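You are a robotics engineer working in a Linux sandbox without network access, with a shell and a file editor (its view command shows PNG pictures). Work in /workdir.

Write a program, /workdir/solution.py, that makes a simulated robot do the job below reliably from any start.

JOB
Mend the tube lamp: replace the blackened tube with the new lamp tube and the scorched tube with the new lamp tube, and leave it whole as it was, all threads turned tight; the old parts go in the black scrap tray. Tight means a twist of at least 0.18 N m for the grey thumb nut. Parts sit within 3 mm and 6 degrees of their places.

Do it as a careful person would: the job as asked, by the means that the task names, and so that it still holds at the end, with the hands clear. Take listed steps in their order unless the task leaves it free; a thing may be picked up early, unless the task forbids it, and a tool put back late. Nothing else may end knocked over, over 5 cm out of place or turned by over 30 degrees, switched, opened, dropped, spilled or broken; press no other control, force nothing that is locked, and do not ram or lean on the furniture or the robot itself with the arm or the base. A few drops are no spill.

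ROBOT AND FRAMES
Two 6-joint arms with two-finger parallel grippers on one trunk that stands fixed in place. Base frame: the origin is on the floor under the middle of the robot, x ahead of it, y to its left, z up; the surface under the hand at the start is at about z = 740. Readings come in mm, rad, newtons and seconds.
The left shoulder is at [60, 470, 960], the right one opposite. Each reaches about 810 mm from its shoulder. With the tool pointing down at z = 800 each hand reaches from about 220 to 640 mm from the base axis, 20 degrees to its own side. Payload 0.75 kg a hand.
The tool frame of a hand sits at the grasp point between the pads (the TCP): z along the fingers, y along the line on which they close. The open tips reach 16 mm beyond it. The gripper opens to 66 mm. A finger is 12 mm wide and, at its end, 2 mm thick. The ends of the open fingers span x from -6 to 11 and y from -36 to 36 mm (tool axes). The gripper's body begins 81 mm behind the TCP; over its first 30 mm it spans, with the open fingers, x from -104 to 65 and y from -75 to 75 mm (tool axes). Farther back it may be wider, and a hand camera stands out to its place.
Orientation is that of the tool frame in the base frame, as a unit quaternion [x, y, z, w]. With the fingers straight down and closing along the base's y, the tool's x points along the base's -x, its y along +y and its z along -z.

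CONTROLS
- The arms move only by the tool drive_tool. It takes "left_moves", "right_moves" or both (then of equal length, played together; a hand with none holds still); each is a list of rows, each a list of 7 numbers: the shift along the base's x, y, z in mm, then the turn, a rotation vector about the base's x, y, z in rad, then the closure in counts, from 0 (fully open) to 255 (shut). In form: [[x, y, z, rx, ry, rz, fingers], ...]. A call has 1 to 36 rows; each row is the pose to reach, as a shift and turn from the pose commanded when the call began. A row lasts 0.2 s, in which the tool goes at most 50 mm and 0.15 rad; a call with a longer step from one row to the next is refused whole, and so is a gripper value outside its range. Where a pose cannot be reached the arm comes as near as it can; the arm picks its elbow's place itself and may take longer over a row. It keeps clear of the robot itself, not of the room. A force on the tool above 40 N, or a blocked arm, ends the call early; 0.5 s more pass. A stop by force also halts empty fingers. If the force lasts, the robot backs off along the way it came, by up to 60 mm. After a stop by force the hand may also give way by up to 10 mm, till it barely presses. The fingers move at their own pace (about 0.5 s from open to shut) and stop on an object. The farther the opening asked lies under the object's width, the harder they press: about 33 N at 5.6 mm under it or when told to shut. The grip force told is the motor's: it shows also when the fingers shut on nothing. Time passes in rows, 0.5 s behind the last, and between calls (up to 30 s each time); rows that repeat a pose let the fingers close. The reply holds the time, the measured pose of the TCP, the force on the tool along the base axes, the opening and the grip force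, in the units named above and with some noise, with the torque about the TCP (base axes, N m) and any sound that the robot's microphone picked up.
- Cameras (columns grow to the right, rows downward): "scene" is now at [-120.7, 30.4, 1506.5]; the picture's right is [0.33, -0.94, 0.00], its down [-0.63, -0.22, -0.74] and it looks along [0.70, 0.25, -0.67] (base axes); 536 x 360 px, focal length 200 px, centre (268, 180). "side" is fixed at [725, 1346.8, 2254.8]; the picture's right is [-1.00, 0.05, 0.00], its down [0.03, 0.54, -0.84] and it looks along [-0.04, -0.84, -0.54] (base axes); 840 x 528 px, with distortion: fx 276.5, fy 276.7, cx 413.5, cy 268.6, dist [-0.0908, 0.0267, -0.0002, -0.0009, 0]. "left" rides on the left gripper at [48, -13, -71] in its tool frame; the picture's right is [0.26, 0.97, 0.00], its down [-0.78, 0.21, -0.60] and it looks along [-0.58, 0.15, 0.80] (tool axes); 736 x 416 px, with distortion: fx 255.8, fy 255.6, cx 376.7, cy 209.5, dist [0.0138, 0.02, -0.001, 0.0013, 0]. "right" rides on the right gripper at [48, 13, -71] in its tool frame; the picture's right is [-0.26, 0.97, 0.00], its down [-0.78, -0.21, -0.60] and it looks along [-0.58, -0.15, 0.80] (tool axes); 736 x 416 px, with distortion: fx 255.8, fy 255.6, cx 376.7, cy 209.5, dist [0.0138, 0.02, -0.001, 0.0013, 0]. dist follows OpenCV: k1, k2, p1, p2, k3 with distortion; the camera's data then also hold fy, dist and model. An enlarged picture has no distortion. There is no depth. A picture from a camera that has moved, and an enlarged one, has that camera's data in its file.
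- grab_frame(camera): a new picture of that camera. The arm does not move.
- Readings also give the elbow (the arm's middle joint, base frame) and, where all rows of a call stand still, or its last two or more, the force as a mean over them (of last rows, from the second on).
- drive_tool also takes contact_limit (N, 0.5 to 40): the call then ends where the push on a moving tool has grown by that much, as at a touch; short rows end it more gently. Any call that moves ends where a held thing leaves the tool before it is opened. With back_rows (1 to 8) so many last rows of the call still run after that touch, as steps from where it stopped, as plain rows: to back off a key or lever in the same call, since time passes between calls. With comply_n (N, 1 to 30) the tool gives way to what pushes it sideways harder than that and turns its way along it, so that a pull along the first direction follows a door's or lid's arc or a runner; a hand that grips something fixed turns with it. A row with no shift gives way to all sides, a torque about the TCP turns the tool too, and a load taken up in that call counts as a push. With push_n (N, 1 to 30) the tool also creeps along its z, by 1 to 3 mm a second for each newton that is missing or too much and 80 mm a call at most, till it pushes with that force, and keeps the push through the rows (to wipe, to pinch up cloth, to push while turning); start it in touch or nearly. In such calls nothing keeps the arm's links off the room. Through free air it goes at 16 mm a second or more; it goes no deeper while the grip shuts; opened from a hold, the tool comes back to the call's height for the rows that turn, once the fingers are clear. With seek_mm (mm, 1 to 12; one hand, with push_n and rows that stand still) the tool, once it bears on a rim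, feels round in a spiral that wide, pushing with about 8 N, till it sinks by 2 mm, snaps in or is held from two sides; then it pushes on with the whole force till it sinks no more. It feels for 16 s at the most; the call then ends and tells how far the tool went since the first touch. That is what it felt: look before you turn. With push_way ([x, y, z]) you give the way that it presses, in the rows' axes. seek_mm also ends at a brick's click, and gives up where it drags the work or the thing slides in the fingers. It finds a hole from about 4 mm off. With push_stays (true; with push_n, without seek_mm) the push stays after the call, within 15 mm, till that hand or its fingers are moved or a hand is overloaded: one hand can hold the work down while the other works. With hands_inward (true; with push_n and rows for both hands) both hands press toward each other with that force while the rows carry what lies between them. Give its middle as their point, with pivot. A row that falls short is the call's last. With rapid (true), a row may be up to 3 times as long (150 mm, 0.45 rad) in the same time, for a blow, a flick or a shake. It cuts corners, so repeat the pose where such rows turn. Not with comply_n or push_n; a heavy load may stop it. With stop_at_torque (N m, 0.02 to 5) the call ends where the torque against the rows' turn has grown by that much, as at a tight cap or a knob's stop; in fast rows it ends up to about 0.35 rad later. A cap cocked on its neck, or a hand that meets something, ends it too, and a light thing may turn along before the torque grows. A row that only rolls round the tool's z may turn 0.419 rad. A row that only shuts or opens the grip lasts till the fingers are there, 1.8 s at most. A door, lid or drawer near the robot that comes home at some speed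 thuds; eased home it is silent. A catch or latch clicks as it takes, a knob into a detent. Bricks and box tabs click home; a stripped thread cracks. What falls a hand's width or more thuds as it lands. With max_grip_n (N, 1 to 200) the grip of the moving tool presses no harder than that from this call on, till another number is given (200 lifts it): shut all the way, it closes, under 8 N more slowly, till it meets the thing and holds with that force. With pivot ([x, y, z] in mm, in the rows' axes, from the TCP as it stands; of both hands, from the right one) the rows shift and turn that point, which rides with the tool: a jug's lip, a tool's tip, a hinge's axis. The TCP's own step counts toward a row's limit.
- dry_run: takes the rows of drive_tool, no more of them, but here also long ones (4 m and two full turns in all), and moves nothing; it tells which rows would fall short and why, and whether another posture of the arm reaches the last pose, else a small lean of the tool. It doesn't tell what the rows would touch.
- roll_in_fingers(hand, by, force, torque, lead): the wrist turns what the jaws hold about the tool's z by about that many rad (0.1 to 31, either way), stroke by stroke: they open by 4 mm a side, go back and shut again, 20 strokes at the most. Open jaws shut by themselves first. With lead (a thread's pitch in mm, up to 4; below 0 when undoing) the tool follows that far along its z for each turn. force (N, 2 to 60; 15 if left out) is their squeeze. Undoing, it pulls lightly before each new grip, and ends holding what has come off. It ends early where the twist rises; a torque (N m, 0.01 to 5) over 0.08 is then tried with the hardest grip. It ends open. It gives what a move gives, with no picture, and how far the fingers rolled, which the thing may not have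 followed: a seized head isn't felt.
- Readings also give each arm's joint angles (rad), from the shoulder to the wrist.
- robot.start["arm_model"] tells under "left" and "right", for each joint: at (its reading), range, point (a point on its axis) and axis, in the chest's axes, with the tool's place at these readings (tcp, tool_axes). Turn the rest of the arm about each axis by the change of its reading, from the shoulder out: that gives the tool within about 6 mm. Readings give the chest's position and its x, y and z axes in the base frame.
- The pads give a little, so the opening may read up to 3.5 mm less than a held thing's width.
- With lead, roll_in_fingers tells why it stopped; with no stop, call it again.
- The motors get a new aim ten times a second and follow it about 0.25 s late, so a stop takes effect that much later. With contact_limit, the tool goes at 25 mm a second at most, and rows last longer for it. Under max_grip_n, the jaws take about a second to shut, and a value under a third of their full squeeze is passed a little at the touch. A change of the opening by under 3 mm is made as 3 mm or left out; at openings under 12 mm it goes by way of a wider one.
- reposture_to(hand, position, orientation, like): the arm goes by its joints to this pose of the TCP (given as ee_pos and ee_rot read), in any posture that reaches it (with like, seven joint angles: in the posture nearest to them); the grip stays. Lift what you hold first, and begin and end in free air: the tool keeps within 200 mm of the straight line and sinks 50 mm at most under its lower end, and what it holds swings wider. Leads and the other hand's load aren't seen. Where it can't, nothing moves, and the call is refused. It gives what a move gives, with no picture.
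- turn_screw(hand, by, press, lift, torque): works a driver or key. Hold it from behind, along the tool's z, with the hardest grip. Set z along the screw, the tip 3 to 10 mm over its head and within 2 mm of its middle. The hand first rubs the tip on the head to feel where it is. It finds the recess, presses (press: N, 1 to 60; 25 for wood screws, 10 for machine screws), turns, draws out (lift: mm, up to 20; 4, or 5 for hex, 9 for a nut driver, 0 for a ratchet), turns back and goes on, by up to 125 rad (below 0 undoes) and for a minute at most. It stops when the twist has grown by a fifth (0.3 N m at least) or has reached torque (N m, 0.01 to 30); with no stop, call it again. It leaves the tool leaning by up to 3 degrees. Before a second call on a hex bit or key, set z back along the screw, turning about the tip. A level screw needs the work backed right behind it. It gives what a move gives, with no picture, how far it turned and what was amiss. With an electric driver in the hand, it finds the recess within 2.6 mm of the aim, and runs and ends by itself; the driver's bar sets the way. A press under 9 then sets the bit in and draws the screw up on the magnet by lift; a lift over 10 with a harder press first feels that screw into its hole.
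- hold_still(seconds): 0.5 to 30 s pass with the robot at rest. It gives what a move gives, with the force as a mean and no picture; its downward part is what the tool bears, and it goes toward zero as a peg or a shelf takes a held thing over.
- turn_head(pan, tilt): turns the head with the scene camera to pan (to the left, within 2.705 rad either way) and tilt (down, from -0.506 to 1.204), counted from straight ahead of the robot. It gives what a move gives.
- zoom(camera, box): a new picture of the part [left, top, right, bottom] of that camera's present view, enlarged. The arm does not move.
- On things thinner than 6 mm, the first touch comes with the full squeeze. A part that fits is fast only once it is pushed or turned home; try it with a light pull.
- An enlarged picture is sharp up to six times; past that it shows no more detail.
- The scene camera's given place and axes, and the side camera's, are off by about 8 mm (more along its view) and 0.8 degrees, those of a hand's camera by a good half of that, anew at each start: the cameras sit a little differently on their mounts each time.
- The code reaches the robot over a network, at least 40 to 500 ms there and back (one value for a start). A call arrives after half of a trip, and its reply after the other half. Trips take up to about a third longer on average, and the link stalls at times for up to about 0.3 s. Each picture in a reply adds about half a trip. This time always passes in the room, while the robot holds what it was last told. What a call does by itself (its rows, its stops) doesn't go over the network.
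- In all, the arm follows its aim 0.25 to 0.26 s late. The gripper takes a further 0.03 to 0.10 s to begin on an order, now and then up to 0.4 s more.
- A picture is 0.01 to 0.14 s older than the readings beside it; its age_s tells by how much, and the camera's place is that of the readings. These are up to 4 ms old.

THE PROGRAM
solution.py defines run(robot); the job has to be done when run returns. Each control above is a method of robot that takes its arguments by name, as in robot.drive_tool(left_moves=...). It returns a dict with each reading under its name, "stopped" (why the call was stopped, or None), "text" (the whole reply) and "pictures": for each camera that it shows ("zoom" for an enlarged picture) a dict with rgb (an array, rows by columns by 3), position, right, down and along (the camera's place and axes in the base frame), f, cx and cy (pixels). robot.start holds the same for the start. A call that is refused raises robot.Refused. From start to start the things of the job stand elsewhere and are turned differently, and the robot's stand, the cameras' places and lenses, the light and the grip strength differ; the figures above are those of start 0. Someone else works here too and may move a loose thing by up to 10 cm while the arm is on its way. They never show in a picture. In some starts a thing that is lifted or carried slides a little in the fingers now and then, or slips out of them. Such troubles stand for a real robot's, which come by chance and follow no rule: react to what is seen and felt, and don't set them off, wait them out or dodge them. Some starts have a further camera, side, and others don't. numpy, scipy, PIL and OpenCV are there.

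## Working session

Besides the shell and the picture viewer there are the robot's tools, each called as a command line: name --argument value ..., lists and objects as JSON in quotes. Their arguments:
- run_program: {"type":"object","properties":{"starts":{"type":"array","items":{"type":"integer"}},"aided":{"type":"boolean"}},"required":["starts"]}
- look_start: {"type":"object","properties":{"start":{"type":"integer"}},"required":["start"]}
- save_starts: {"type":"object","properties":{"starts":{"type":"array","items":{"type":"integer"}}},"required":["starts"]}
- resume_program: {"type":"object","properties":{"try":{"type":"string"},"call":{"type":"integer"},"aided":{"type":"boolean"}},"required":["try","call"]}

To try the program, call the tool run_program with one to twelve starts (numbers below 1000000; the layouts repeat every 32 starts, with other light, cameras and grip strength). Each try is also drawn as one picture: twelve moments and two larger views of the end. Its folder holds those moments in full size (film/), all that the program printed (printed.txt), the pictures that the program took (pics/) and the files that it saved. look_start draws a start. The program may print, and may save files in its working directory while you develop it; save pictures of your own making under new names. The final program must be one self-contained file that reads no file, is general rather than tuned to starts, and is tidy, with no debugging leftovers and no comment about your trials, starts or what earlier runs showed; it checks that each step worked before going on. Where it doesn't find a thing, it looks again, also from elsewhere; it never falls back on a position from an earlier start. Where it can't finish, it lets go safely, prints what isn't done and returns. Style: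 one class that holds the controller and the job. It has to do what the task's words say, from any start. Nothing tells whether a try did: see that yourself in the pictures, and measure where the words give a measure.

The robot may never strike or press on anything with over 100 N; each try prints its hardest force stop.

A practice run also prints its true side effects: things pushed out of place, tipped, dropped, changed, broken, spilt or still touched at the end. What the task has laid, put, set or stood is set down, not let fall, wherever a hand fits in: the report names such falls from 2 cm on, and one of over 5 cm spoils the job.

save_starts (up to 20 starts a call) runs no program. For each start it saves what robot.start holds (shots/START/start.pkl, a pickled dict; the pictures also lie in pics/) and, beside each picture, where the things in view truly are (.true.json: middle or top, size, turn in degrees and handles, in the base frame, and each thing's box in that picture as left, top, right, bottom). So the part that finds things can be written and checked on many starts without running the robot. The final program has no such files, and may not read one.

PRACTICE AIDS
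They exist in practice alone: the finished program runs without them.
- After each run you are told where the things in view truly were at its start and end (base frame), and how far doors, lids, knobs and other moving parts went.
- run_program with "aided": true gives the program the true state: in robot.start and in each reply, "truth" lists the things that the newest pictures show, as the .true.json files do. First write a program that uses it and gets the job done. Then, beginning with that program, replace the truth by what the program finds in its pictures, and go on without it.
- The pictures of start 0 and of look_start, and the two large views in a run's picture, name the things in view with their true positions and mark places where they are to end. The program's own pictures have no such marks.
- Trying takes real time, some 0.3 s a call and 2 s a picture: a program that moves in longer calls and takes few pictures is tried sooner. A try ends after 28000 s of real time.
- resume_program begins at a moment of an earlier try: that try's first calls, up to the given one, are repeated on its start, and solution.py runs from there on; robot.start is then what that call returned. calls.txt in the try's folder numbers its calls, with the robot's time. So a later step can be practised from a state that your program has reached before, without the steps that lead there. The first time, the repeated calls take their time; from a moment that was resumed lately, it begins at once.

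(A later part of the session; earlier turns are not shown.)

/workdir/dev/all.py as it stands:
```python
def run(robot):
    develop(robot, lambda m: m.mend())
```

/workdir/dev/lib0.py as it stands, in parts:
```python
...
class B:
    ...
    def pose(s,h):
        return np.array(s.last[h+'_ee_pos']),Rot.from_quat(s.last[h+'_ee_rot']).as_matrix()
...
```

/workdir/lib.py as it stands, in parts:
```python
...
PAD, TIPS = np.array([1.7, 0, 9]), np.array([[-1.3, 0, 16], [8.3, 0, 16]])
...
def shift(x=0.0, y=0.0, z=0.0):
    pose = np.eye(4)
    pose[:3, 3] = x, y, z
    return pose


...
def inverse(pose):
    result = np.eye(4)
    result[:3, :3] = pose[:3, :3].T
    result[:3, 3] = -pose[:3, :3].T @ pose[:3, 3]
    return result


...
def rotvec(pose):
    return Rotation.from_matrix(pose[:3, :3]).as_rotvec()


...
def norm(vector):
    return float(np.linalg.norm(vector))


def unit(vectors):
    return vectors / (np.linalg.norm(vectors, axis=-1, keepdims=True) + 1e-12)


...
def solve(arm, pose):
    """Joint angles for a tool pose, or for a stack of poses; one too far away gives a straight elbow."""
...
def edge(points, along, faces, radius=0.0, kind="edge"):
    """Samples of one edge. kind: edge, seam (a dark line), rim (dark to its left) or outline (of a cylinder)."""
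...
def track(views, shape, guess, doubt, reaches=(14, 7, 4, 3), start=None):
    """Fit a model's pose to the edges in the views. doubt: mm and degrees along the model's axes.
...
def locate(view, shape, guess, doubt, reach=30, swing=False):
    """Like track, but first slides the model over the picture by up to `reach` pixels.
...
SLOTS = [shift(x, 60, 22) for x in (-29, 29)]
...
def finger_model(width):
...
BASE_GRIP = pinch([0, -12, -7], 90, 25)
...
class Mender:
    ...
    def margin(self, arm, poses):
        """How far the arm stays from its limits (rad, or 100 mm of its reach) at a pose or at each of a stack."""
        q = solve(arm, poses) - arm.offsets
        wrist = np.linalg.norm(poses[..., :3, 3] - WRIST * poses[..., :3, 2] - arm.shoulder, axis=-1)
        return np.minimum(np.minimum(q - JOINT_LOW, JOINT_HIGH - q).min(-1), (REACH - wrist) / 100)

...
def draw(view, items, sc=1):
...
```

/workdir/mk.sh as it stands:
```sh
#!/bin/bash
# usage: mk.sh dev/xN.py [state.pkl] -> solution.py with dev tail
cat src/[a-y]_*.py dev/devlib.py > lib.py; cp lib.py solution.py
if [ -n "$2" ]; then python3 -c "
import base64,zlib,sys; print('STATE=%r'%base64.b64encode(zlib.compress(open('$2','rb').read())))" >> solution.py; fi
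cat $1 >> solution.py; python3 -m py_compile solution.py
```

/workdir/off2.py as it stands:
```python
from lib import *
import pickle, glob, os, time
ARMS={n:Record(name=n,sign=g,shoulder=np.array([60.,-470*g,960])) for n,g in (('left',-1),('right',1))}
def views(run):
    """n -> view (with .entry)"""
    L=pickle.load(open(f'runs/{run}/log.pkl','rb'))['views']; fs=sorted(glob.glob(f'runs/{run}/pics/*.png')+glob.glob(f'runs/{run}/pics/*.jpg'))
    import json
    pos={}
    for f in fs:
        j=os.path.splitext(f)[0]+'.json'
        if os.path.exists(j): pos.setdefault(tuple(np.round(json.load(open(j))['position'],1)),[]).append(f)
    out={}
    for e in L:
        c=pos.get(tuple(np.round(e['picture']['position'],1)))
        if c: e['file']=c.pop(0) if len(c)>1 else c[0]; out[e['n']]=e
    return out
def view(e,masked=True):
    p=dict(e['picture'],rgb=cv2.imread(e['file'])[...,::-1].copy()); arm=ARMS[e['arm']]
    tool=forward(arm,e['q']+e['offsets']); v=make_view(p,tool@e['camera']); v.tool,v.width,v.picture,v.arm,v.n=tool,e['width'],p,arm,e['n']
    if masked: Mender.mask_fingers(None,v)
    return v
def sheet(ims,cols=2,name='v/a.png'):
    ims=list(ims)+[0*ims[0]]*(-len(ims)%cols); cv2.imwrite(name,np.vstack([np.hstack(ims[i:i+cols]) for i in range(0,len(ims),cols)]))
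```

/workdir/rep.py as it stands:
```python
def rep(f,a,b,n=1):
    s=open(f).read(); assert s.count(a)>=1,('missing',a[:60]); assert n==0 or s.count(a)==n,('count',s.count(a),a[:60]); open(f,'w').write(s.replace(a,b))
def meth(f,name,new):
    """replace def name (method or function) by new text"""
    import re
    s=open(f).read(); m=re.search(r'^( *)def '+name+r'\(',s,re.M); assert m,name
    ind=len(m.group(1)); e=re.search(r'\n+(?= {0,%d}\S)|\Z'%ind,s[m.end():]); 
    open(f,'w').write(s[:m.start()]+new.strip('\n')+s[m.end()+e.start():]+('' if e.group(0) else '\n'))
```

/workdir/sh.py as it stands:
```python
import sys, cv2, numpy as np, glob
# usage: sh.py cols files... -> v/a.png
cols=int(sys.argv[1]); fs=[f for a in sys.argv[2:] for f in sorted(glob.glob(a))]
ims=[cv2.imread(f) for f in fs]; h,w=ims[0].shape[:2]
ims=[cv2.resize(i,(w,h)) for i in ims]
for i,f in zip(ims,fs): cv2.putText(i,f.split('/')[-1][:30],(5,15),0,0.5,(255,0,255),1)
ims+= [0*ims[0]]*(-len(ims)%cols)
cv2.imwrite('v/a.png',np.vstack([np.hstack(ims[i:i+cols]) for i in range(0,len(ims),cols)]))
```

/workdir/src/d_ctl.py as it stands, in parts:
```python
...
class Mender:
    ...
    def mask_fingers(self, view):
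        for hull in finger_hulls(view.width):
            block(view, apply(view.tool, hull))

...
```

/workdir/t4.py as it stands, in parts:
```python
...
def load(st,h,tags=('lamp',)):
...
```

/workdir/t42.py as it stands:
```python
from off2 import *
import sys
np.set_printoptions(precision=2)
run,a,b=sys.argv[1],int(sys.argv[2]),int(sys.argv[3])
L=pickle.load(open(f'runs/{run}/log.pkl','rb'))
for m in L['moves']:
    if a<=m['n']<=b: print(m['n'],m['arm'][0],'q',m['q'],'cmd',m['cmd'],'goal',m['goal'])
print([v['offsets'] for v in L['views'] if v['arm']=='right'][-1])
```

run_program --starts '[181,182,183,185,186,187,188,190,191,193,199,211]' --aided true

```text
start 181: the program ran to its end; ended at 1120 s after 540 calls; force stops 0; side effects: none; picture: runs/042_start181/film.png
truly, at the start (base frame, mm): tube lamp middle [407.0, 119.0, 799.0], turned -97.0 degrees; lamp hood middle [374.0, 123.0, 851.0], turned -97.0 degrees; lamp tube middle [458.0, 476.0, 762.0], turned -100.0 degrees; lamp tube middle [448.0, 418.0, 762.0], turned -100.0 degrees; grey thumb nut middle [389.0, 244.0, 855.0], turned -97.0 degrees; grey thumb nut middle [359.0, 2.0, 855.0], turned -97.0 degrees; black scrap tray top [401.0, -345.0, 744.0], turned -50.0 degrees; black scrap tray middle [401.0, -345.0, 755.0], turned -50.0 degrees
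truly, at the end (base frame, mm): tube lamp middle [403.0, 120.0, 799.0], turned -97.0 degrees; lamp reflector middle [661.0, -449.0, 750.0], turned 179.0 degrees; lamp hood middle [570.0, -195.0, 763.0], turned 130.0 degrees; lamp tube middle [401.0, 196.0, 806.0], turned -97.0 degrees; lamp tube middle [394.0, 146.0, 806.0], turned -97.0 degrees; lamp tube middle [448.0, 418.0, 762.0], turned -100.0 degrees; lamp tube middle [382.0, 47.0, 806.0], turned -97.0 degrees; grey thumb nut middle [428.0, 580.0, 747.0], turned -47.0 degrees; grey thumb nut middle [507.0, 569.0, 747.0], turned -21.0 degrees; blackened tube middle [390.0, -328.0, 753.0], turned 130.0 degrees; scorched tube middle [424.0, -362.0, 753.0], turned -50.0 degrees; black scrap tray top [402.0, -344.0, 744.0], turned -50.0 degrees; blue tube tray middle [456.0, 446.0, 752.0], turned -100.0 degrees; black scrap tray middle [402.0, -344.0, 755.0], turned -50.0 degrees

start 182: the program ran to its end; ended at 1033 s after 500 calls; force stops 0; side effects: none; picture: runs/042_start182/film.png
truly, at the start (base frame, mm): tube lamp middle [464.0, 203.0, 799.0], turned -65.0 degrees; lamp hood middle [434.0, 189.0, 851.0], turned -65.0 degrees; lamp tube middle [404.0, 578.0, 762.0], turned -95.0 degrees; lamp tube middle [399.0, 520.0, 762.0], turned -95.0 degrees; grey thumb nut middle [382.0, 300.0, 855.0], turned -65.0 degrees; grey thumb nut middle [486.0, 79.0, 855.0], turned -65.0 degrees; black scrap tray top [446.0, -193.0, 744.0], turned -107.0 degrees; black scrap tray middle [446.0, -193.0, 755.0], turned -107.0 degrees; blue tube tray middle [405.0, 549.0, 752.0], turned -95.0 degrees; tube lamp leaflet middle [760.0, 251.0, 873.0], turned -92.0 degrees
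truly, at the end (base frame, mm): tube lamp middle [380.0, 125.0, 799.0], turned -101.0 degrees; lamp reflector middle [423.0, 359.0, 750.0], turned 170.0 degrees; lamp hood middle [663.0, -258.0, 763.0], turned -109.0 degrees; lamp tube middle [383.0, 201.0, 806.0], turned -101.0 degrees; lamp tube middle [373.0, 151.0, 806.0], turned -101.0 degrees; lamp tube middle [399.0, 520.0, 762.0], turned -95.0 degrees; lamp tube middle [355.0, 53.0, 806.0], turned -101.0 degrees; grey thumb nut middle [383.0, 682.0, 747.0], turned -35.0 degrees; grey thumb nut middle [476.0, 673.0, 747.0], turned -34.0 degrees; blackened tube middle [458.0, -170.0, 753.0], turned 73.0 degrees; scorched tube middle [443.0, -219.0, 753.0], turned -107.0 degrees; black scrap tray top [447.0, -192.0, 744.0], turned -107.0 degrees; blue tube tray middle [405.0, 549.0, 752.0], turned -95.0 degrees
truly, parts that move: pink mailer left inner wall turns from 90 (shut) to 0 (open) degrees: 0 at the start, 0 to 0 on the way, 0 at the end

start 183: the program ran to its end; ended at 1074 s after 510 calls; force stops 0; side effects: none; picture: runs/042_start183/film.png
truly, at the start (base frame, mm): tube lamp middle [474.0, 180.0, 799.0], turned -137.0 degrees; lamp hood middle [451.0, 204.0, 851.0], turned -137.0 degrees; lamp tube middle [447.0, 528.0, 762.0], turned -107.0 degrees; lamp tube middle [430.0, 473.0, 762.0], turned -107.0 degrees; grey thumb nut middle [541.0, 287.0, 855.0], turned -137.0 degrees; grey thumb nut middle [362.0, 121.0, 855.0], turned -137.0 degrees; black scrap tray top [508.0, -243.0, 744.0], turned -71.0 degrees; black scrap tray middle [508.0, -243.0, 755.0], turned -71.0 degrees; blue tube tray middle [442.0, 499.0, 752.0], turned -107.0 degrees
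truly, at the end (base frame, mm): tube lamp middle [472.0, 64.0, 799.0], turned -134.0 degrees; lamp reflector middle [614.0, 357.0, 750.0], turned -111.0 degrees; lamp hood middle [670.0, -382.0, 763.0], turned -160.0 degrees; lamp tube middle [516.0, 125.0, 806.0], turned -134.0 degrees; lamp tube middle [481.0, 89.0, 806.0], turned -134.0 degrees; lamp tube middle [430.0, 473.0, 762.0], turned -107.0 degrees; lamp tube middle [411.0, 18.0, 806.0], turned -134.0 degrees; grey thumb nut middle [431.0, 368.0, 747.0], turned -114.0 degrees; grey thumb nut middle [503.0, 618.0, 747.0], turned -69.0 degrees; blackened tube middle [495.0, -211.0, 753.0], turned 108.0 degrees; scorched tube middle [519.0, -265.0, 753.0], turned 109.0 degrees; black scrap tray top [508.0, -242.0, 744.0], turned -71.0 degrees; blue tube tray middle [442.0, 499.0, 752.0], turned -107.0 degrees
truly, parts that move: pink mailer left inner wall turns from 90 (shut) to 0 (open) degrees: 0 at the start, 0 to 0 on the way, 0 at the end

start 185: the program ran to its end; ended at 1975 s after 889 calls; force stops 0; side effects: none; picture: runs/042_start185/film.png
truly, at the start (base frame, mm): tube lamp middle [421.0, 173.0, 799.0], turned -76.0 degrees; lamp hood middle [389.0, 165.0, 851.0], turned -76.0 degrees; lamp tube middle [454.0, 633.0, 762.0], turned -101.0 degrees; lamp tube middle [443.0, 576.0, 762.0], turned -101.0 degrees; grey thumb nut middle [361.0, 284.0, 855.0], turned -76.0 degrees; grey thumb nut middle [418.0, 46.0, 855.0], turned -76.0 degrees; black scrap tray top [417.0, -136.0, 744.0], turned -104.0 degrees; black scrap tray middle [417.0, -136.0, 755.0], turned -104.0 degrees; tube lamp leaflet middle [730.0, 159.0, 873.0], turned -103.0 degrees;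 blue tube tray middle [452.0, 604.0, 752.0], turned -101.0 degrees
truly, at the end (base frame, mm): tube lamp middle [419.0, 169.0, 799.0], turned -82.0 degrees; lamp hood middle [386.0, 163.0, 851.0], turned -82.0 degrees; lamp tube middle [397.0, 241.0, 806.0], turned -82.0 degrees; lamp tube middle [411.0, 142.0, 806.0], turned -82.0 degrees; grey thumb nut middle [369.0, 285.0, 855.0], turned 40.0 degrees; grey thumb nut middle [403.0, 43.0, 855.0], turned 62.0 degrees; blackened tube middle [422.0, -111.0, 753.0], turned 76.0 degrees; scorched tube middle [409.0, -158.0, 753.0], turned 76.0 degrees; black scrap tray top [417.0, -136.0, 744.0], turned -104.0 degrees; blue tube tray middle [452.0, 604.0, 752.0], turned -101.0 degrees
truly, parts that move: pink mailer left inner wall turns from 90 (shut) to 0 (open) degrees: 0 at the start, 0 to 0 on the way, 0 at the end

start 186: the program ran to its end; ended at 2156 s after 921 calls; force stops 0; side effects: none; picture: runs/042_start186/film.png
truly, at the start (base frame, mm): tube lamp middle [468.0, 71.0, 799.0], turned -68.0 degrees; lamp hood middle [438.0, 59.0, 851.0], turned -68.0 degrees; lamp tube middle [501.0, 535.0, 762.0], turned -114.0 degrees; lamp tube middle [477.0, 482.0, 762.0], turned -114.0 degrees; grey thumb nut middle [392.0, 172.0, 855.0], turned -68.0 degrees; grey thumb nut middle [483.0, -55.0, 855.0], turned -68.0 degrees; black scrap tray top [414.0, -325.0, 744.0], turned -102.0 degrees; black scrap tray middle [414.0, -325.0, 755.0], turned -102.0 degrees; tube lamp leaflet middle [774.0, 186.0, 873.0], turned -88.0 degrees; blue tube tray middle [492.0, 507.0, 752.0], turned -114.0 degrees
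truly, at the end (base frame, mm): tube lamp middle [464.0, 64.0, 799.0], turned -73.0 degrees; lamp hood middle [432.0, 55.0, 851.0], turned -72.0 degrees; lamp tube middle [431.0, 132.0, 806.0], turned -73.0 degrees; lamp tube middle [461.0, 37.0, 806.0], turned -73.0 degrees; grey thumb nut middle [396.0, 171.0, 855.0], turned 57.0 degrees; grey thumb nut middle [469.0, -62.0, 855.0], turned 104.0 degrees; blackened tube middle [418.0, -303.0, 753.0], turned -101.0 degrees; scorched tube middle [409.0, -350.0, 753.0], turned -102.0 degrees; black scrap tray top [414.0, -325.0, 744.0], turned -102.0 degrees; blue tube tray middle [492.0, 507.0, 752.0], turned -114.0 degrees; black scrap tray middle [414.0, -325.0, 755.0], turned -102.0 degrees
truly, parts that move: pink mailer left inner wall turns from 90 (shut) to 0 (open) degrees: 0 at the start, 0 to 0 on the way, 0 at the end

start 187: the program ran to its end; ended at 571 s after 278 calls; force stops 3, the hardest at 41 N; side effects: none; picture: runs/042_start187/film.png
truly, at the start (base frame, mm): tube lamp middle [462.0, 141.0, 799.0], turned -48.0 degrees; lamp hood middle [438.0, 119.0, 851.0], turned -48.0 degrees; lamp tube middle [491.0, 520.0, 762.0], turned -89.0 degrees; lamp tube middle [492.0, 462.0, 762.0], turned -89.0 degrees; grey thumb nut middle [355.0, 209.0, 855.0], turned -48.0 degrees; grey thumb nut middle [520.0, 29.0, 855.0], turned -48.0 degrees; black scrap tray top [533.0, -261.0, 744.0], turned -58.0 degrees; black scrap tray middle [533.0, -261.0, 755.0], turned -58.0 degrees; blue tube tray middle [495.0, 491.0, 752.0], turned -89.0 degrees
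truly, at the end (base frame, mm): tube lamp middle [446.0, 85.0, 799.0], turned -98.0 degrees; lamp hood middle [414.0, 90.0, 851.0], turned -98.0 degrees; lamp tube middle [491.0, 520.0, 762.0], turned -89.0 degrees; lamp tube middle [492.0, 462.0, 762.0], turned -89.0 degrees; grey thumb nut middle [391.0, 361.0, 747.0], turned -87.0 degrees; grey thumb nut middle [398.0, -31.0, 855.0], turned -98.0 degrees; black scrap tray top [533.0, -261.0, 744.0], turned -58.0 degrees; blue tube tray middle [495.0, 491.0, 752.0], turned -89.0 degrees

start 188: the program ran to its end; ended at 920 s after 391 calls; force stops 0; side effects: none; picture: runs/042_start188/film.png
truly, at the start (base frame, mm): tube lamp middle [457.0, 104.0, 799.0], turned -36.0 degrees; lamp hood middle [438.0, 78.0, 851.0], turned -36.0 degrees; lamp tube middle [458.0, 473.0, 762.0], turned -93.0 degrees; lamp tube middle [454.0, 415.0, 762.0], turned -93.0 degrees; grey thumb nut middle [339.0, 149.0, 855.0], turned -36.0 degrees; grey thumb nut middle [537.0, 6.0, 855.0], turned -36.0 degrees; black scrap tray top [500.0, -356.0, 744.0], turned -89.0 degrees; blue tube tray middle [460.0, 444.0, 752.0], turned -93.0 degrees; black scrap tray middle [500.0, -356.0, 755.0], turned -89.0 degrees
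truly, at the end (base frame, mm): tube lamp middle [382.0, 113.0, 799.0], turned -90.0 degrees; lamp reflector middle [593.0, -148.0, 750.0], turned -91.0 degrees; lamp hood middle [353.0, -132.0, 763.0], turned 179.0 degrees; lamp tube middle [458.0, 473.0, 762.0], turned -93.0 degrees; lamp tube middle [371.0, 138.0, 806.0], turned -90.0 degrees; lamp tube middle [454.0, 415.0, 762.0], turned -93.0 degrees; lamp tube middle [371.0, 38.0, 806.0], turned -90.0 degrees; grey thumb nut middle [461.0, 574.0, 747.0], turned -39.0 degrees; grey thumb nut middle [393.0, 604.0, 747.0], turned -12.0 degrees; blackened tube middle [501.0, -333.0, 753.0], turned 92.0 degrees; scorched tube middle [371.0, 88.0, 806.0], turned -90.0 degrees; black scrap tray top [500.0, -356.0, 744.0], turned -89.0 degrees; blue tube tray middle [460.0, 444.0, 752.0], turned -93.0 degrees; black scrap tray middle [500.0, -356.0, 755.0], turned -89.0 degrees

start 190: the program ran to its end; ended at 2151 s after 910 calls; force stops 0; side effects: none; picture: runs/042_start190/film.png
truly, at the start (base frame, mm): tube lamp middle [478.0, 72.0, 799.0], turned -42.0 degrees; lamp hood middle [456.0, 47.0, 851.0], turned -42.0 degrees; lamp tube middle [483.0, 632.0, 762.0], turned -105.0 degrees; lamp tube middle [468.0, 575.0, 762.0], turned -105.0 degrees; grey thumb nut middle [366.0, 129.0, 855.0], turned -42.0 degrees; grey thumb nut middle [547.0, -34.0, 855.0], turned -42.0 degrees; black scrap tray top [484.0, -232.0, 744.0], turned -66.0 degrees; black scrap tray middle [484.0, -232.0, 755.0], turned -66.0 degrees
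truly, at the end (base frame, mm): tube lamp middle [478.0, 74.0, 799.0], turned -45.0 degrees; lamp hood middle [455.0, 50.0, 851.0], turned -45.0 degrees; lamp tube middle [418.0, 119.0, 806.0], turned -45.0 degrees; lamp tube middle [488.0, 48.0, 806.0], turned -45.0 degrees; grey thumb nut middle [540.0, -36.0, 855.0], turned 97.0 degrees; blackened tube middle [479.0, -210.0, 753.0], turned 115.0 degrees; scorched tube middle [498.0, -254.0, 753.0], turned 115.0 degrees; black scrap tray top [484.0, -232.0, 744.0], turned -66.0 degrees; blue tube tray middle [479.0, 603.0, 752.0], turned -105.0 degrees
truly, parts that move: pink mailer left inner wall turns from 90 (shut) to 0 (open) degrees: 0 at the start, 0 to 0 on the way, 0 at the end

start 191: the program ran to its end; ended at 1886 s after 797 calls; force stops 0; side effects: none; picture: runs/042_start191/film.png
truly, at the start (base frame, mm): tube lamp middle [431.0, 18.0, 799.0], turned -98.0 degrees; lamp hood middle [398.0, 22.0, 851.0], turned -98.0 degrees; lamp tube middle [459.0, 372.0, 762.0], turned -102.0 degrees; lamp tube middle [447.0, 315.0, 762.0], turned -102.0 degrees; grey thumb nut middle [415.0, 143.0, 855.0], turned -98.0 degrees; grey thumb nut middle [381.0, -99.0, 855.0], turned -98.0 degrees; black scrap tray top [372.0, -457.0, 744.0], turned -92.0 degrees; blue tube tray middle [456.0, 343.0, 752.0], turned -102.0 degrees; black scrap tray middle [372.0, -457.0, 755.0], turned -92.0 degrees; tube lamp leaflet middle [734.0, -39.0, 873.0], turned -92.0 degrees
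truly, at the end (base frame, mm): tube lamp middle [428.0, 15.0, 799.0], turned -100.0 degrees; lamp hood middle [395.0, 22.0, 851.0], turned -101.0 degrees; lamp tube middle [430.0, 91.0, 806.0], turned -100.0 degrees; lamp tube middle [412.0, -7.0, 806.0], turned -100.0 degrees; grey thumb nut middle [418.0, 141.0, 855.0], turned 55.0 degrees; grey thumb nut middle [373.0, -99.0, 855.0], turned 51.0 degrees; blackened tube middle [371.0, -438.0, 753.0], turned -96.0 degrees; scorched tube middle [374.0, -480.0, 753.0], turned -100.0 degrees; black scrap tray top [372.0, -457.0, 744.0], turned -92.0 degrees; black scrap tray middle [372.0, -457.0, 755.0], turned -92.0 degrees; blue tube tray middle [456.0, 343.0, 752.0], turned -102.0 degrees
truly, parts that move: pink mailer left inner wall turns from 90 (shut) to 0 (open) degrees: 0 at the start, 0 to 0 on the way, 0 at the end

start 193: the program ran to its end; ended at 1292 s after 594 calls; force stops 0; side effects: none; picture: runs/042_start193/film.png
truly, at the start (base frame, mm): tube lamp middle [412.0, 66.0, 799.0], turned -87.0 degrees; lamp hood middle [379.0, 65.0, 851.0], turned -87.0 degrees; lamp tube middle [381.0, 483.0, 762.0], turned -99.0 degrees; lamp tube middle [372.0, 426.0, 762.0], turned -99.0 degrees; grey thumb nut middle [374.0, 187.0, 855.0], turned -87.0 degrees; grey thumb nut middle [385.0, -57.0, 855.0], turned -87.0 degrees; black scrap tray top [518.0, -381.0, 744.0], turned -114.0 degrees; black scrap tray middle [518.0, -381.0, 755.0], turned -114.0 degrees
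truly, at the end (base frame, mm): tube lamp middle [419.0, 87.0, 799.0], turned -102.0 degrees; lamp reflector middle [579.0, -153.0, 750.0], turned -160.0 degrees; lamp hood middle [321.0, -193.0, 763.0], turned -100.0 degrees; lamp tube middle [423.0, 163.0, 806.0], turned -102.0 degrees; lamp tube middle [413.0, 114.0, 806.0], turned -102.0 degrees; lamp tube middle [372.0, 426.0, 762.0], turned -99.0 degrees; lamp tube middle [393.0, 16.0, 806.0], turned -102.0 degrees; grey thumb nut middle [538.0, 372.0, 747.0], turned -86.0 degrees; grey thumb nut middle [428.0, -490.0, 747.0], turned -139.0 degrees; blackened tube middle [530.0, -361.0, 753.0], turned 66.0 degrees; scorched tube middle [508.0, -405.0, 753.0], turned 66.0 degrees; black scrap tray top [518.0, -381.0, 744.0], turned -114.0 degrees; blue tube tray middle [380.0, 454.0, 752.0], turned -99.0 degrees; black scrap tray middle [518.0, -381.0, 755.0], turned -114.0 degrees

start 199: the program ran to its end; ended at 1583 s after 786 calls; force stops 0; side effects: none; picture: runs/042_start199/film.png
truly, at the start (base frame, mm): tube lamp middle [462.0, -77.0, 799.0], turned -89.0 degrees; lamp hood middle [429.0, -78.0, 851.0], turned -89.0 degrees; lamp tube middle [468.0, 530.0, 762.0], turned -107.0 degrees; lamp tube middle [451.0, 475.0, 762.0], turned -107.0 degrees; grey thumb nut middle [427.0, 44.0, 855.0], turned -89.0 degrees; grey thumb nut middle [432.0, -200.0, 855.0], turned -89.0 degrees; black scrap tray top [525.0, -326.0, 744.0], turned -76.0 degrees
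truly, at the end (base frame, mm): tube lamp middle [470.0, -86.0, 799.0], turned -89.0 degrees; lamp hood middle [436.0, -86.0, 851.0], turned -89.0 degrees; lamp tube middle [457.0, -11.0, 806.0], turned -89.0 degrees; lamp tube middle [459.0, -111.0, 806.0], turned -89.0 degrees; grey thumb nut middle [434.0, 36.0, 855.0], turned 48.0 degrees; grey thumb nut middle [439.0, -208.0, 855.0], turned 47.0 degrees; blackened tube middle [525.0, -302.0, 753.0], turned 104.0 degrees; scorched tube middle [537.0, -349.0, 753.0], turned 104.0 degrees; black scrap tray top [525.0, -326.0, 744.0], turned -76.0 degrees; blue tube tray middle [463.0, 501.0, 752.0], turned -107.0 degrees
truly, parts that move: pink mailer left inner wall turns from 90 (shut) to 0 (open) degrees: 0 at the start, 0 to 0 on the way, 0 at the end

start 211: the program ran to its end; ended at 1056 s after 506 calls; force stops 0; side effects: none; picture: runs/042_start211/film.png
truly, at the start (base frame, mm): tube lamp middle [458.0, 93.0, 799.0], turned -118.0 degrees; lamp hood middle [428.0, 108.0, 851.0], turned -118.0 degrees; lamp tube middle [423.0, 583.0, 762.0], turned -106.0 degrees; lamp tube middle [407.0, 527.0, 762.0], turned -106.0 degrees; grey thumb nut middle [485.0, 216.0, 855.0], turned -118.0 degrees; grey thumb nut middle [372.0, 0.0, 855.0], turned -118.0 degrees; black scrap tray top [401.0, -174.0, 744.0], turned -99.0 degrees; black scrap tray middle [401.0, -174.0, 755.0], turned -99.0 degrees
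truly, at the end (base frame, mm): tube lamp middle [458.0, 86.0, 799.0], turned -115.0 degrees; lamp reflector middle [622.0, -224.0, 750.0], turned -89.0 degrees; lamp hood middle [595.0, 366.0, 763.0], turned -119.0 degrees; lamp tube middle [479.0, 159.0, 806.0], turned -115.0 degrees; lamp tube middle [459.0, 114.0, 806.0], turned -115.0 degrees; lamp tube middle [438.0, 68.0, 806.0], turned -115.0 degrees; lamp tube middle [417.0, 23.0, 806.0], turned -115.0 degrees; grey thumb nut middle [432.0, 415.0, 747.0], turned -104.0 degrees; grey thumb nut middle [415.0, -303.0, 747.0], turned -163.0 degrees; blackened tube middle [406.0, -147.0, 753.0], turned 81.0 degrees; scorched tube middle [400.0, -198.0, 753.0], turned -98.0 degrees; black scrap tray top [401.0, -174.0, 744.0], turned -99.0 degrees; blue tube tray middle [418.0, 554.0, 752.0], turned -106.0 degrees
```

```bash
cd /workdir; for s in 181 182 183 187 188 193 211; do echo "== $s"; grep "Trying\|Stopped\|Error" runs/042_start$s/out.txt | grep -v raise | uniq -c | cut -c1-150; done
```

```text
== 181
      1 Trying again: the blackened tube doesn't lie in the scrap tray
      6 Trying again: the new tube is out of this grip's reach
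      1 RuntimeError: a step failed six times
      1 Stopped because a step failed six times. Not done: change the tubes; close the lamp; put the lamp back in its place.
== 182
      6 Trying again: the new tube is out of this grip's reach
      1 RuntimeError: a step failed six times
      1 Stopped because a step failed six times. Not done: change the tubes; close the lamp; put the lamp back in its place.
== 183
      6 Trying again: the new tube is out of this grip's reach
      1 RuntimeError: a step failed six times
      1 Stopped because a step failed six times. Not done: change the tubes; close the lamp; put the lamp back in its place.
== 187
      3 Trying again: the fingers don't get round the lamp
      3 Trying again: the right arm was stopped
      1 RuntimeError: a step failed six times
      1 Stopped because a step failed six times. Not done: open the lamp; change the tubes; close the lamp; put the lamp back in its place.
== 188
      6 Trying again: the new tube is out of this grip's reach
      1 RuntimeError: a step failed six times
      1 Stopped because a step failed six times. Not done: change the tubes; close the lamp; put the lamp back in its place.
== 193
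     10 Trying again: the new tube is out of this grip's reach
      1 RuntimeError: a step failed six times
      1 Stopped because a step failed six times. Not done: change the tubes; close the lamp; put the lamp back in its place.
== 211
      1 Trying again: the reflector is out of this grip's reach
      1 RuntimeError: the reflector is out of reach
      1 Stopped because the reflector is out of reach. Not done: close the lamp; put the lamp back in its place.
```

```bash
cd /workdir && cat > t47.py <<'E'
from off2 import *
np.set_printoptions(precision=2)
S=pickle.load(open('shots/0/start.pkl','rb'))
am=S['arm_model']['left']
print([ (np.round(j['range'],2).tolist()) for j in (am['joints'] if 'joints' in am else am.values()) if isinstance(j,dict) and 'range' in j])
R=[]
for f in sorted(glob.glob('runs/038*/state_map_table.pkl')+glob.glob('runs/04[02]*/state_map_table.pkl')):
    st=pickle.load(open(f,'rb')); m=Mender.__new__(Mender); m.__dict__.update(st)
    R.append((min(m.margin(m.left,m.stock.pose@s@BASE_GRIP) for s in SLOTS),f[14:17],[solve(m.left,m.stock.pose@s@BASE_GRIP)-m.left.offsets for s in SLOTS]))
for r in sorted(R,key=lambda r:r[0])[:12]: print(round(r[0],2),r[1],*r[2])
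E
./py t47.py; tail -22 runs/042_start211/out.txt | grep -v "File\|~~\|^    [a-z]" | cut -c1-170
```

```text
[]
-0.89 120 [-0.02  0.31  2.41  2.79  0.02 -2.88] [ 0.2   0.32  2.39 -1.62  0.08  1.73]
-0.35 99/ [ 0.03  0.27  2.51 -2.25  0.08  2.38] [ 0.25  0.29  2.44 -1.61  0.15  1.94]
-0.23 170 [-0.07  0.34  2.35  1.31  0.06 -1.38] [ 0.14  0.33  2.36 -1.13  0.02  1.24]
-0.17 193 [-0.12  0.35  2.31  1.28  0.16 -1.38] [ 0.08  0.33  2.35  0.95  0.08 -0.88]
-0.16 66/ [-0.02  0.37  2.27  0.09  0.09 -0.24] [ 0.17  0.38  2.25 -0.76  0.13  0.78]
-0.15 173 [ 0.14  0.44  2.13 -0.02  0.1  -0.07] [ 0.31  0.45  2.11 -0.49  0.12  0.55]
-0.14 188 [-0.01  0.45  2.1   0.16  0.11 -0.2 ] [ 0.15  0.46  2.09 -0.27  0.11  0.37]
-0.13 82/ [-0.19  0.47  2.06  0.56  0.18 -0.78] [-0.03  0.45  2.1   0.29  0.12 -0.37]
-0.12 182 [-0.33  0.41  2.19  0.91  0.22 -1.39] [-0.16  0.38  2.27  0.98  0.13 -1.32]
-0.12 168 [-0.29  0.45  2.11  0.51  0.18 -0.69] [-0.13  0.43  2.14  0.17  0.13 -0.2 ]
-0.09 172 [-0.25  0.32  2.39  1.29  0.24 -1.85] [-0.05  0.28  2.48  1.75  0.16 -2.12]
-0.09 177 [-0.13  0.49  2.02  0.3   0.18 -0.44] [ 0.03  0.48  2.04 -0.02  0.16  0.02]
CHECKPOINT change_tubes 480 1008.2
  [483] r fix lamp share 0.92 sup 290 sc 195 cov 0.36 sp 0.2 moved [ 0.2 -0.   0.2] [ 0.3 -0.2 -0.1]
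  [486] r fix reflector share 0.99 sup 119 sc 85 cov 0.59 sp 0.3 moved [ 2.6  2.  -6.1] [-10.5  -0.6   0.8]
  [488] r fix reflector share 0.97 sup 113 sc 82 cov 0.57 sp 0.4 moved [-0.6  0.5  0.1] [ 0. -0. -0.]
Trying again: the reflector is out of this grip's reach
Traceback (most recent call last):
RuntimeError: the reflector is out of reach
Stopped because the reflector is out of reach. Not done: close the lamp; put the lamp back in its place.
ALL DONE
```

```bash
cd /workdir && awk '/nut place/,0' runs/042_start187/out.txt | head -32 | sed 's/sup.*moved//' | cut -c1-150; grep "plan\|reflector place" runs/042_start187/out.txt
```

```text
nut place [400. 360.] 15.0 130.0
  [145] l held nut share 0.79  [ 0.3 -0.  -0.3] [-0.1  0.1 -0. ]
[147] l down 1 t=342 p=[0.6 0.3 0.4] F=[0.1 1.3 7. ] Tz=-0.01 w=24.6 f=23.0
[148] l down 4 t=343 p=[0.4 0.2 0.7] F=[-5.3  0.9 14.4] Tz=0.03 w=24.6 f=22.4
  [155] r fix lamp share 0.91  [-2.2 -3.  -2.3] [ 0.2 -0.2 -0. ]
  [157] r fix lamp share 0.90  [-1.  -0.1 -0.1] [ 0.2  0.  -0. ]
  [159] r fix lamp share 0.89  [-0.5  0.2 -0.1] [-0.   0.   0.1]
[165] r closed in t=374 p=[ -0.5  -0.9 -11.2] F=[-3.1 -5.9 23.2] Tz=0.35 w=43.7 f=0.2
Trying again: the fingers don't get round the lamp
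  [175] r fix lamp share 0.92  [1.2 0.1 0.5] [-0.2  0.  -0.2]
  [177] r fix lamp share 0.89  [-0.7 -0.2 -0.1] [ 0.2 -0.   0.2]
  [179] r fix lamp share 0.88  [-0.6  0.  -0.6] [-0.   0.   0.1]
[185] r closed in t=409 p=[ -1.6  -0.6 -11.3] F=[-2.2 -6.3 28.2] Tz=0.27 w=43.5 f=0.0
Trying again: the fingers don't get round the lamp
  [195] r fix lamp share 0.92  [0.9 0.1 0.6] [-0.2  0.1 -0.1]
  [197] r fix lamp share 0.91  [-0.6  0.1 -0.1] [ 0.1 -0.  -0. ]
  [199] r fix lamp share 0.90  [-0.6  0.2 -0.2] [ 0.1 -0.1  0.1]
[205] r closed in t=445 p=[ -3.4  -0.9 -11.1] F=[ -7.6 -12.4  27.5] Tz=0.3 w=43.8 f=0.0
Trying again: the fingers don't get round the lamp
  [215] r fix lamp share 0.92  [ 1.1 -0.4  0.2] [-0.1  0.1 -0.1]
  [217] r fix lamp share 0.88  [-0.8  0.1 -0.2] [ 0.1 -0.   0.1]
  [219] r fix lamp share 0.86  [-0.3  0.2 -0.1] [-0. -0. -0.]
    <223> stopped in row 4 (right hand): the force on the tool passed its limit at 40 N (the readings are from after the stop); the commanded pose is 
Trying again: the right arm was stopped
  [237] r fix lamp share 0.92  [ 1.2 -0.1  0.1] [-0.1  0.  -0. ]
  [239] r fix lamp share 0.90  [-0.9 -0.1 -0.2] [ 0.1 -0.   0.1]
  [241] r fix lamp share 0.85  [-0.4  0.5 -0.2] [-0.  0. -0.]
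    <243> stopped in row 4 (right hand): the force on the tool passed its limit at 41 N (the readings are from after the stop); the commanded pose is 
Trying again: the right arm was stopped
  [257] r fix lamp share 0.93  [ 1.1 -0.7  0.3] [-0.1  0.  -0.1]
  [259] r fix lamp share 0.91  [-0.9  0.3  0.1] [ 0.1 -0.   0. ]
  [261] r fix lamp share 0.88  [-0.5  0.1 -0. ] [-0.   0.   0.1]
plan [-20.  -30.    0.    0.    0.   -1.2] [ 710. -370.] 20.0 15.0
plan None [ 710. -370.] 20.0 13.616694236470519
reflector place [580. 320.] 22.0
```

```bash
cd /workdir && grep -n "new tube\|refused" runs/038_start120/out.txt | head -8 | cut -c1-60; ./py t42.py 038_start120 322 352 | grep " l q" | cut -c1-150 | sed 's/cmd.*goal/goal/'; python3 -c "
import pickle;S=pickle.load(open('shots/0/start.pkl','rb'));print([j['range'] for j in S['arm_model']['left']['joints']])" 2>&1 | tail -1
```

```text
120:  [309] l fix new tube share 0.96 sup 78 sc 54 cov 0.56 
121:  [311] l fix new tube share 0.93 sup 67 sc 42 cov 0.46 
122:  [313] l fix new tube share 0.91 sup 74 sc 47 cov 0.52 
124:[316] l grasped new tube t=644 p=[ -0.8 -15.1  10.5] F=[
126:  [318] l held new tube share 0.91 sup 54 sc 33 cov 0.38
133:  [333] l held new tube share 0.86 sup 44 sc 28 cov 0.32
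139:  [338] l held new tube share 0.90 sup 46 sc 29 cov 0.34
141:  [342] l held new tube share 0.86 sup 44 sc 29 cov 0.32
330 l q [ 0.73  0.2   1.99 -0.38  0.59  0.67] goal [ 0.73  0.2   2.   -0.38  0.58  0.67]
332 l q [ 0.73  0.28  2.03 -0.46  0.49  0.76] goal [ 0.73  0.28  2.04 -0.45  0.47  0.76]
335 l q [ 0.73  0.28  2.03 -0.44  0.49  0.76] goal [ 0.73  0.28  2.04 -0.45  0.47  0.76]
336 l q [ 0.73  0.28  2.04 -0.43  0.49  0.75] goal [ 0.73  0.28  2.04 -0.45  0.47  0.76]
337 l q [ 0.73  0.35  2.05 -0.51  0.41  0.83] goal [ 0.73  0.35  2.06 -0.53  0.39  0.86]
340 l q [ 0.73  0.35  2.06 -0.53  0.4   0.85] goal [ 0.73  0.35  2.06 -0.54  0.39  0.87]
341 l q [ 0.72  0.36  2.03 -0.5   0.4   0.82] goal [ 0.72  0.36  2.04 -0.52  0.4   0.84]
344 l q [ 0.71  0.38  2.01 -0.48  0.42  0.78] goal [ 0.7   0.38  2.01 -0.5   0.4   0.8 ]
347 l q [ 0.7   0.4   1.94 -0.36  0.5   0.66] goal [ 0.69  0.4   1.94 -0.36  0.5   0.65]
KeyError: 'joints'
```

```bash
cd /workdir && grep "camera" runs/042_start187/out.txt; sed -n 3p runs/042_start187/out.txt; ./py sh.py 2 runs/042_start187/d0155*.jpg runs/042_start187/d0159*.jpg
```

```text
left camera [ 50.8 -15.1 -75.7] [0. 0. 0.] 1.0 0.92
right camera [ 49.4  22.  -63.9] [0. 0. 0.] 0.95 0.56
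[ 1.4  0.1  0.  -3.2 -2.9 -0.3] [-0.8 -2.2  1.6  1.7 -0.2 -3.7] [445.3 117.3] -47.923748879739854 21
```

View /workdir/v/a.png

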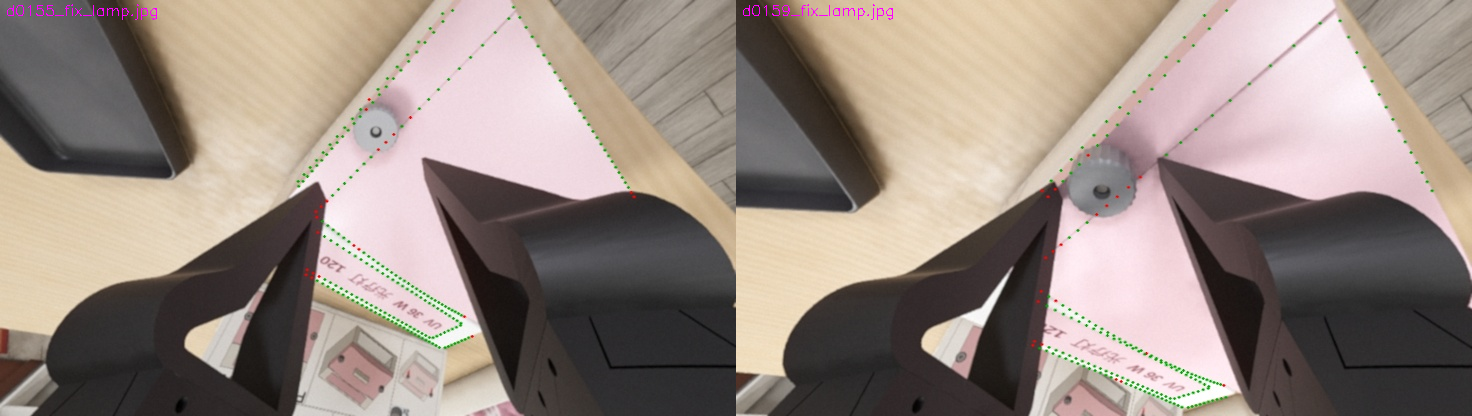

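```bash
cd /workdir && cat > t48.py <<'E'
from off2 import *
import sys
def calib_views(run,name):
    E=[e for e in views(run).values() if e['arm']==name]; k=next(i for i,e in enumerate(E) if e['width']<30)
    vs=[view(e,False) for e in E[:k+1]]
    for v in vs: v.pose=E[0]['camera']
    return vs[:-1],vs[-1],E[0]['camera'],E[k+1]['camera']
if __name__=='__main__':
    vs,nar,nom,got=calib_views('042_start187','right'); print(nom[:3,3],got[:3,3])
    sh,sn=finger_model(vs[0].width),finger_model(nar.width); R=[]
    for x in (-8,0,8):
      for y in (-8,0,8):
        for z in (-20,-12,-4,4,12):
            f=track(vs[:3],sh,np.eye(4),(8,8,8,.5,.5,.5),(14,8,5,3),shift(x,y,z)); c=track([nar],sn,f.pose,(.2,.2,.2,.05,.05,.05),(3,))
            R.append((f.score+3*c.score,f,c))
    R.sort(key=lambda r:-r[0]); seen=[]
    for s,f,c in R:
        p=(inverse(f.pose)@nom)[:3,3]
        if all(norm(p-q)>1.5 for q in seen) and len(seen)<5: seen.append(p); print(round(f.score),round(f.share,2),round(c.score),round(c.share,2),p,np.degrees(rotvec(f.pose)))
    sheet([draw(vs[0],[(sh,nom@inverse(got))]),draw(nar,[(sn,nom@inverse(got))]),draw(vs[0],[(sh,R[0][1].pose)]),draw(nar,[(sn,R[0][1].pose)])])
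E
./py t48.py; grep -h "^left camera\|^right camera" runs/038*/out.txt runs/04[02]*/out.txt | awk '{print $NF}' | sort | head -8 | tr '\n' ' '
```

```text
[ 47.   12.4 -67.7] [ 49.4  22.  -63.9]
223 0.99 61 0.93 [ 56.1  16.3 -78. ] [-0.3 -0.   0.7]
213 0.96 13 0.52 [ 49.5  21.6 -64.1] [-1.  -0.2 -1.7]
165 0.83 8 0.49 [ 52.8  16.1 -73.4] [-0.8 -0.1 -0.4]
202 0.95 -8 0.36 [ 54.5  10.9 -72. ] [0.2 0.  2.4]
93 0.63 3 0.45 [ 49.7  18.6 -72.7] [-0.4 -0.   0.4]
0.56 0.66 0.88 0.88 0.91 0.91 0.92 0.92 
```

View /workdir/v/a.png

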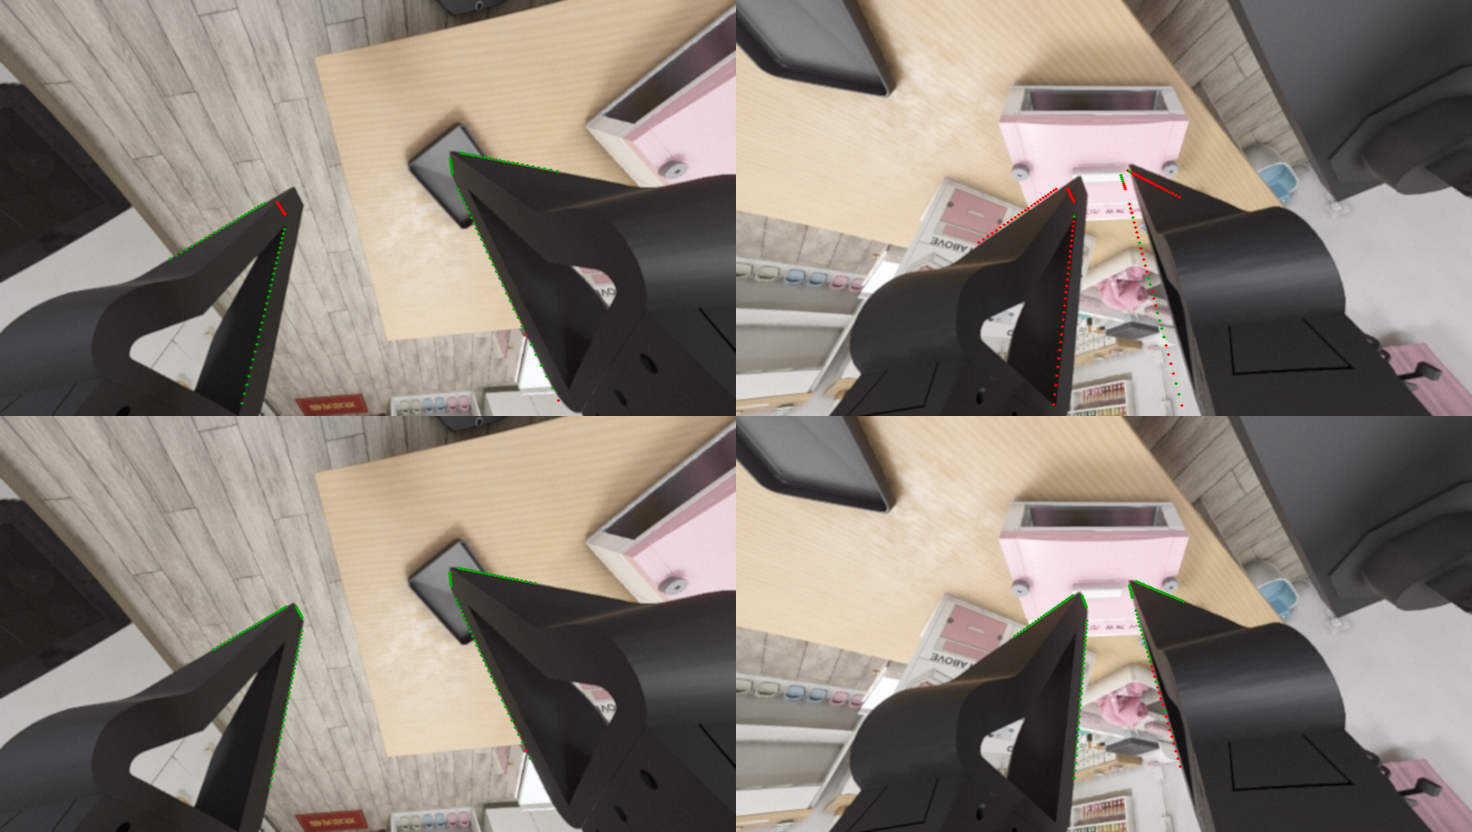

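```bash
cd /workdir && python3 - <<'E'
from rep import *
meth('src/d_ctl.py','calibrate_camera','''
    def calibrate_camera(self, arm, views, narrow):
        """Find how the camera sits on the hand from the edges of the open fingers.

        A view of them half shut tells the true fit from those that follow a wrong edge."""
        def refit(start):
            return track(views, shape, shift(), (6, 6, 6, 0.5, 0.5, 0.5), (8, 5, 3), start)

        def worth(fit):
            return fit.score + 3 * track([narrow], half_shut, fit.pose, (0.2, 0.2, 0.2, 0.05, 0.05, 0.05), (3,)).score

        shape, half_shut = finger_model(views[0].width), finger_model(narrow.width)
        for view in (*views, narrow):
            view.pose = arm.camera
        sight = unit(PAD - arm.camera[:3, 3])
        fit = max((refit(locate(view, fingers, shift(*depth * sight), (3, 3, 3, 0.6, 0.6, 0.6), 35).pose)
                   for view, fingers in ((views[0], shape), (views[-1], shape), (narrow, half_shut))
                   for depth in range(-16, 17, 8)), key=worth)
        fit = max((refit(fit.pose @ shift(0, y, z)) for y in (-2, 0, 2) for z in (-4, 0, 4)), key=worth)
        print(arm.name, "camera", (inverse(fit.pose) @ arm.camera)[:3, 3], round(fit.share, 2), round((worth(fit) - fit.score) / 3))  #D
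        arm.camera = inverse(fit.pose) @ arm.camera
        for view in views:
            view.pose = view.tool @ arm.camera
            self.mask_fingers(view)
''')
E
./mk.sh dev/all.py; cat > t49.py <<'E'
from t48 import *
import io
m=Mender.__new__(Mender); rng=np.random.default_rng(1); D=[];t=time.time();n=0
for run in sorted(glob.glob('runs/04[02]_*'))[int(sys.argv[1])::2]:
    for name in ('left','right'):
        vs,nar,nom,got=calib_views(os.path.basename(run),name); out=[]
        for k in range(2):
            arm=Record(name=name,camera=nom if not k else shift(*ref[:3,3]-nom[:3,3]+rng.normal(0,4,3)+rng.choice([-12,12])*unit(PAD-nom[:3,3]))@nom); o=io.StringIO()
            with contextlib.redirect_stdout(o): m.calibrate_camera(arm,vs,nar)
            if not k: ref=arm.camera; D.append((inverse(nom)@ref)[:3,3])
            out+=[round(norm((arm.camera-(ref if k else got))[:3,3]),1),int(o.getvalue().split()[-1])]; n+=1
        if max(out[::2])>0.5 or out[1]<50: print(run[-3:],name,out)
print(np.std(D,0),abs(np.array(D)).max(0),(time.time()-t)/n)
E
(./py t49.py 0 & ./py t49.py 1; wait)
```

```text
165 left [0.0, 65, 13.4, 12]
165 right [0.0, 63, 8.4, -14]
168 left [0.0, 73, 12.4, 14]
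168 right [0.0, 71, 9.3, 6]
172 left [0.0, 68, 15.2, -2]
172 right [0.0, 75, 11.4, 34]
174 left [0.0, 68, 16.9, 6]
174 right [0.0, 75, 18.4, 4]
176 left [0.0, 71, 21.4, 9]
176 right [0.0, 74, 16.9, -20]
179 left [0.0, 71, 16.4, 5]
179 right [0.0, 66, 22.6, 14]
182 left [0.0, 68, 11.7, 13]
182 right [0.1, 73, 14.8, 26]
185 left [0.0, 73, 8.0, 8]
185 right [0.0, 70, 7.8, 0]
187 left [0.1, 61, 5.6, 13]
187 right [16.7, 60, 21.8, 16]
190 left [0.0, 63, 8.7, 11]
190 right [0.1, 64, 14.3, -17]
193 left [0.0, 67, 7.1, 25]
193 right [0.0, 67, 10.3, 6]
211 left [0.0, 68, 27.6, 24]
211 right [0.0, 77, 17.3, 20]
[2.3 2.7 5.6] [ 5.3  6.  14.2] 4.365958864490191
160 left [0.0, 70, 14.7, 10]
160 right [0.1, 63, 8.4, 37]
167 left [0.0, 70, 17.6, 16]
167 right [0.0, 61, 8.6, 7]
170 left [0.0, 71, 19.8, 7]
170 right [0.0, 33, 4.1, -4]
173 left [0.0, 75, 17.4, 6]
173 right [0.1, 61, 19.7, 20]
175 left [0.0, 69, 28.1, 11]
175 right [0.0, 77, 14.5, 28]
177 left [0.0, 81, 20.0, 9]
177 right [0.0, 75, 21.9, 22]
181 left [0.0, 76, 11.0, 4]
181 right [0.1, 66, 13.6, 10]
183 left [0.0, 69, 8.5, 9]
183 right [0.0, 65, 12.9, 19]
186 left [0.0, 65, 6.0, 62]
186 right [0.0, 73, 17.8, 14]
188 left [0.0, 69, 9.0, 21]
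188 right [0.0, 71, 18.0, -2]
191 left [0.1, 62, 7.1, 48]
191 right [0.0, 68, 12.6, 21]
199 left [0.1, 69, 16.8, 8]
199 right [0.0, 77, 33.7, 12]
[2.5 2.6 5.5] [ 8.8  5.8 11.4] 4.577870498100917
```

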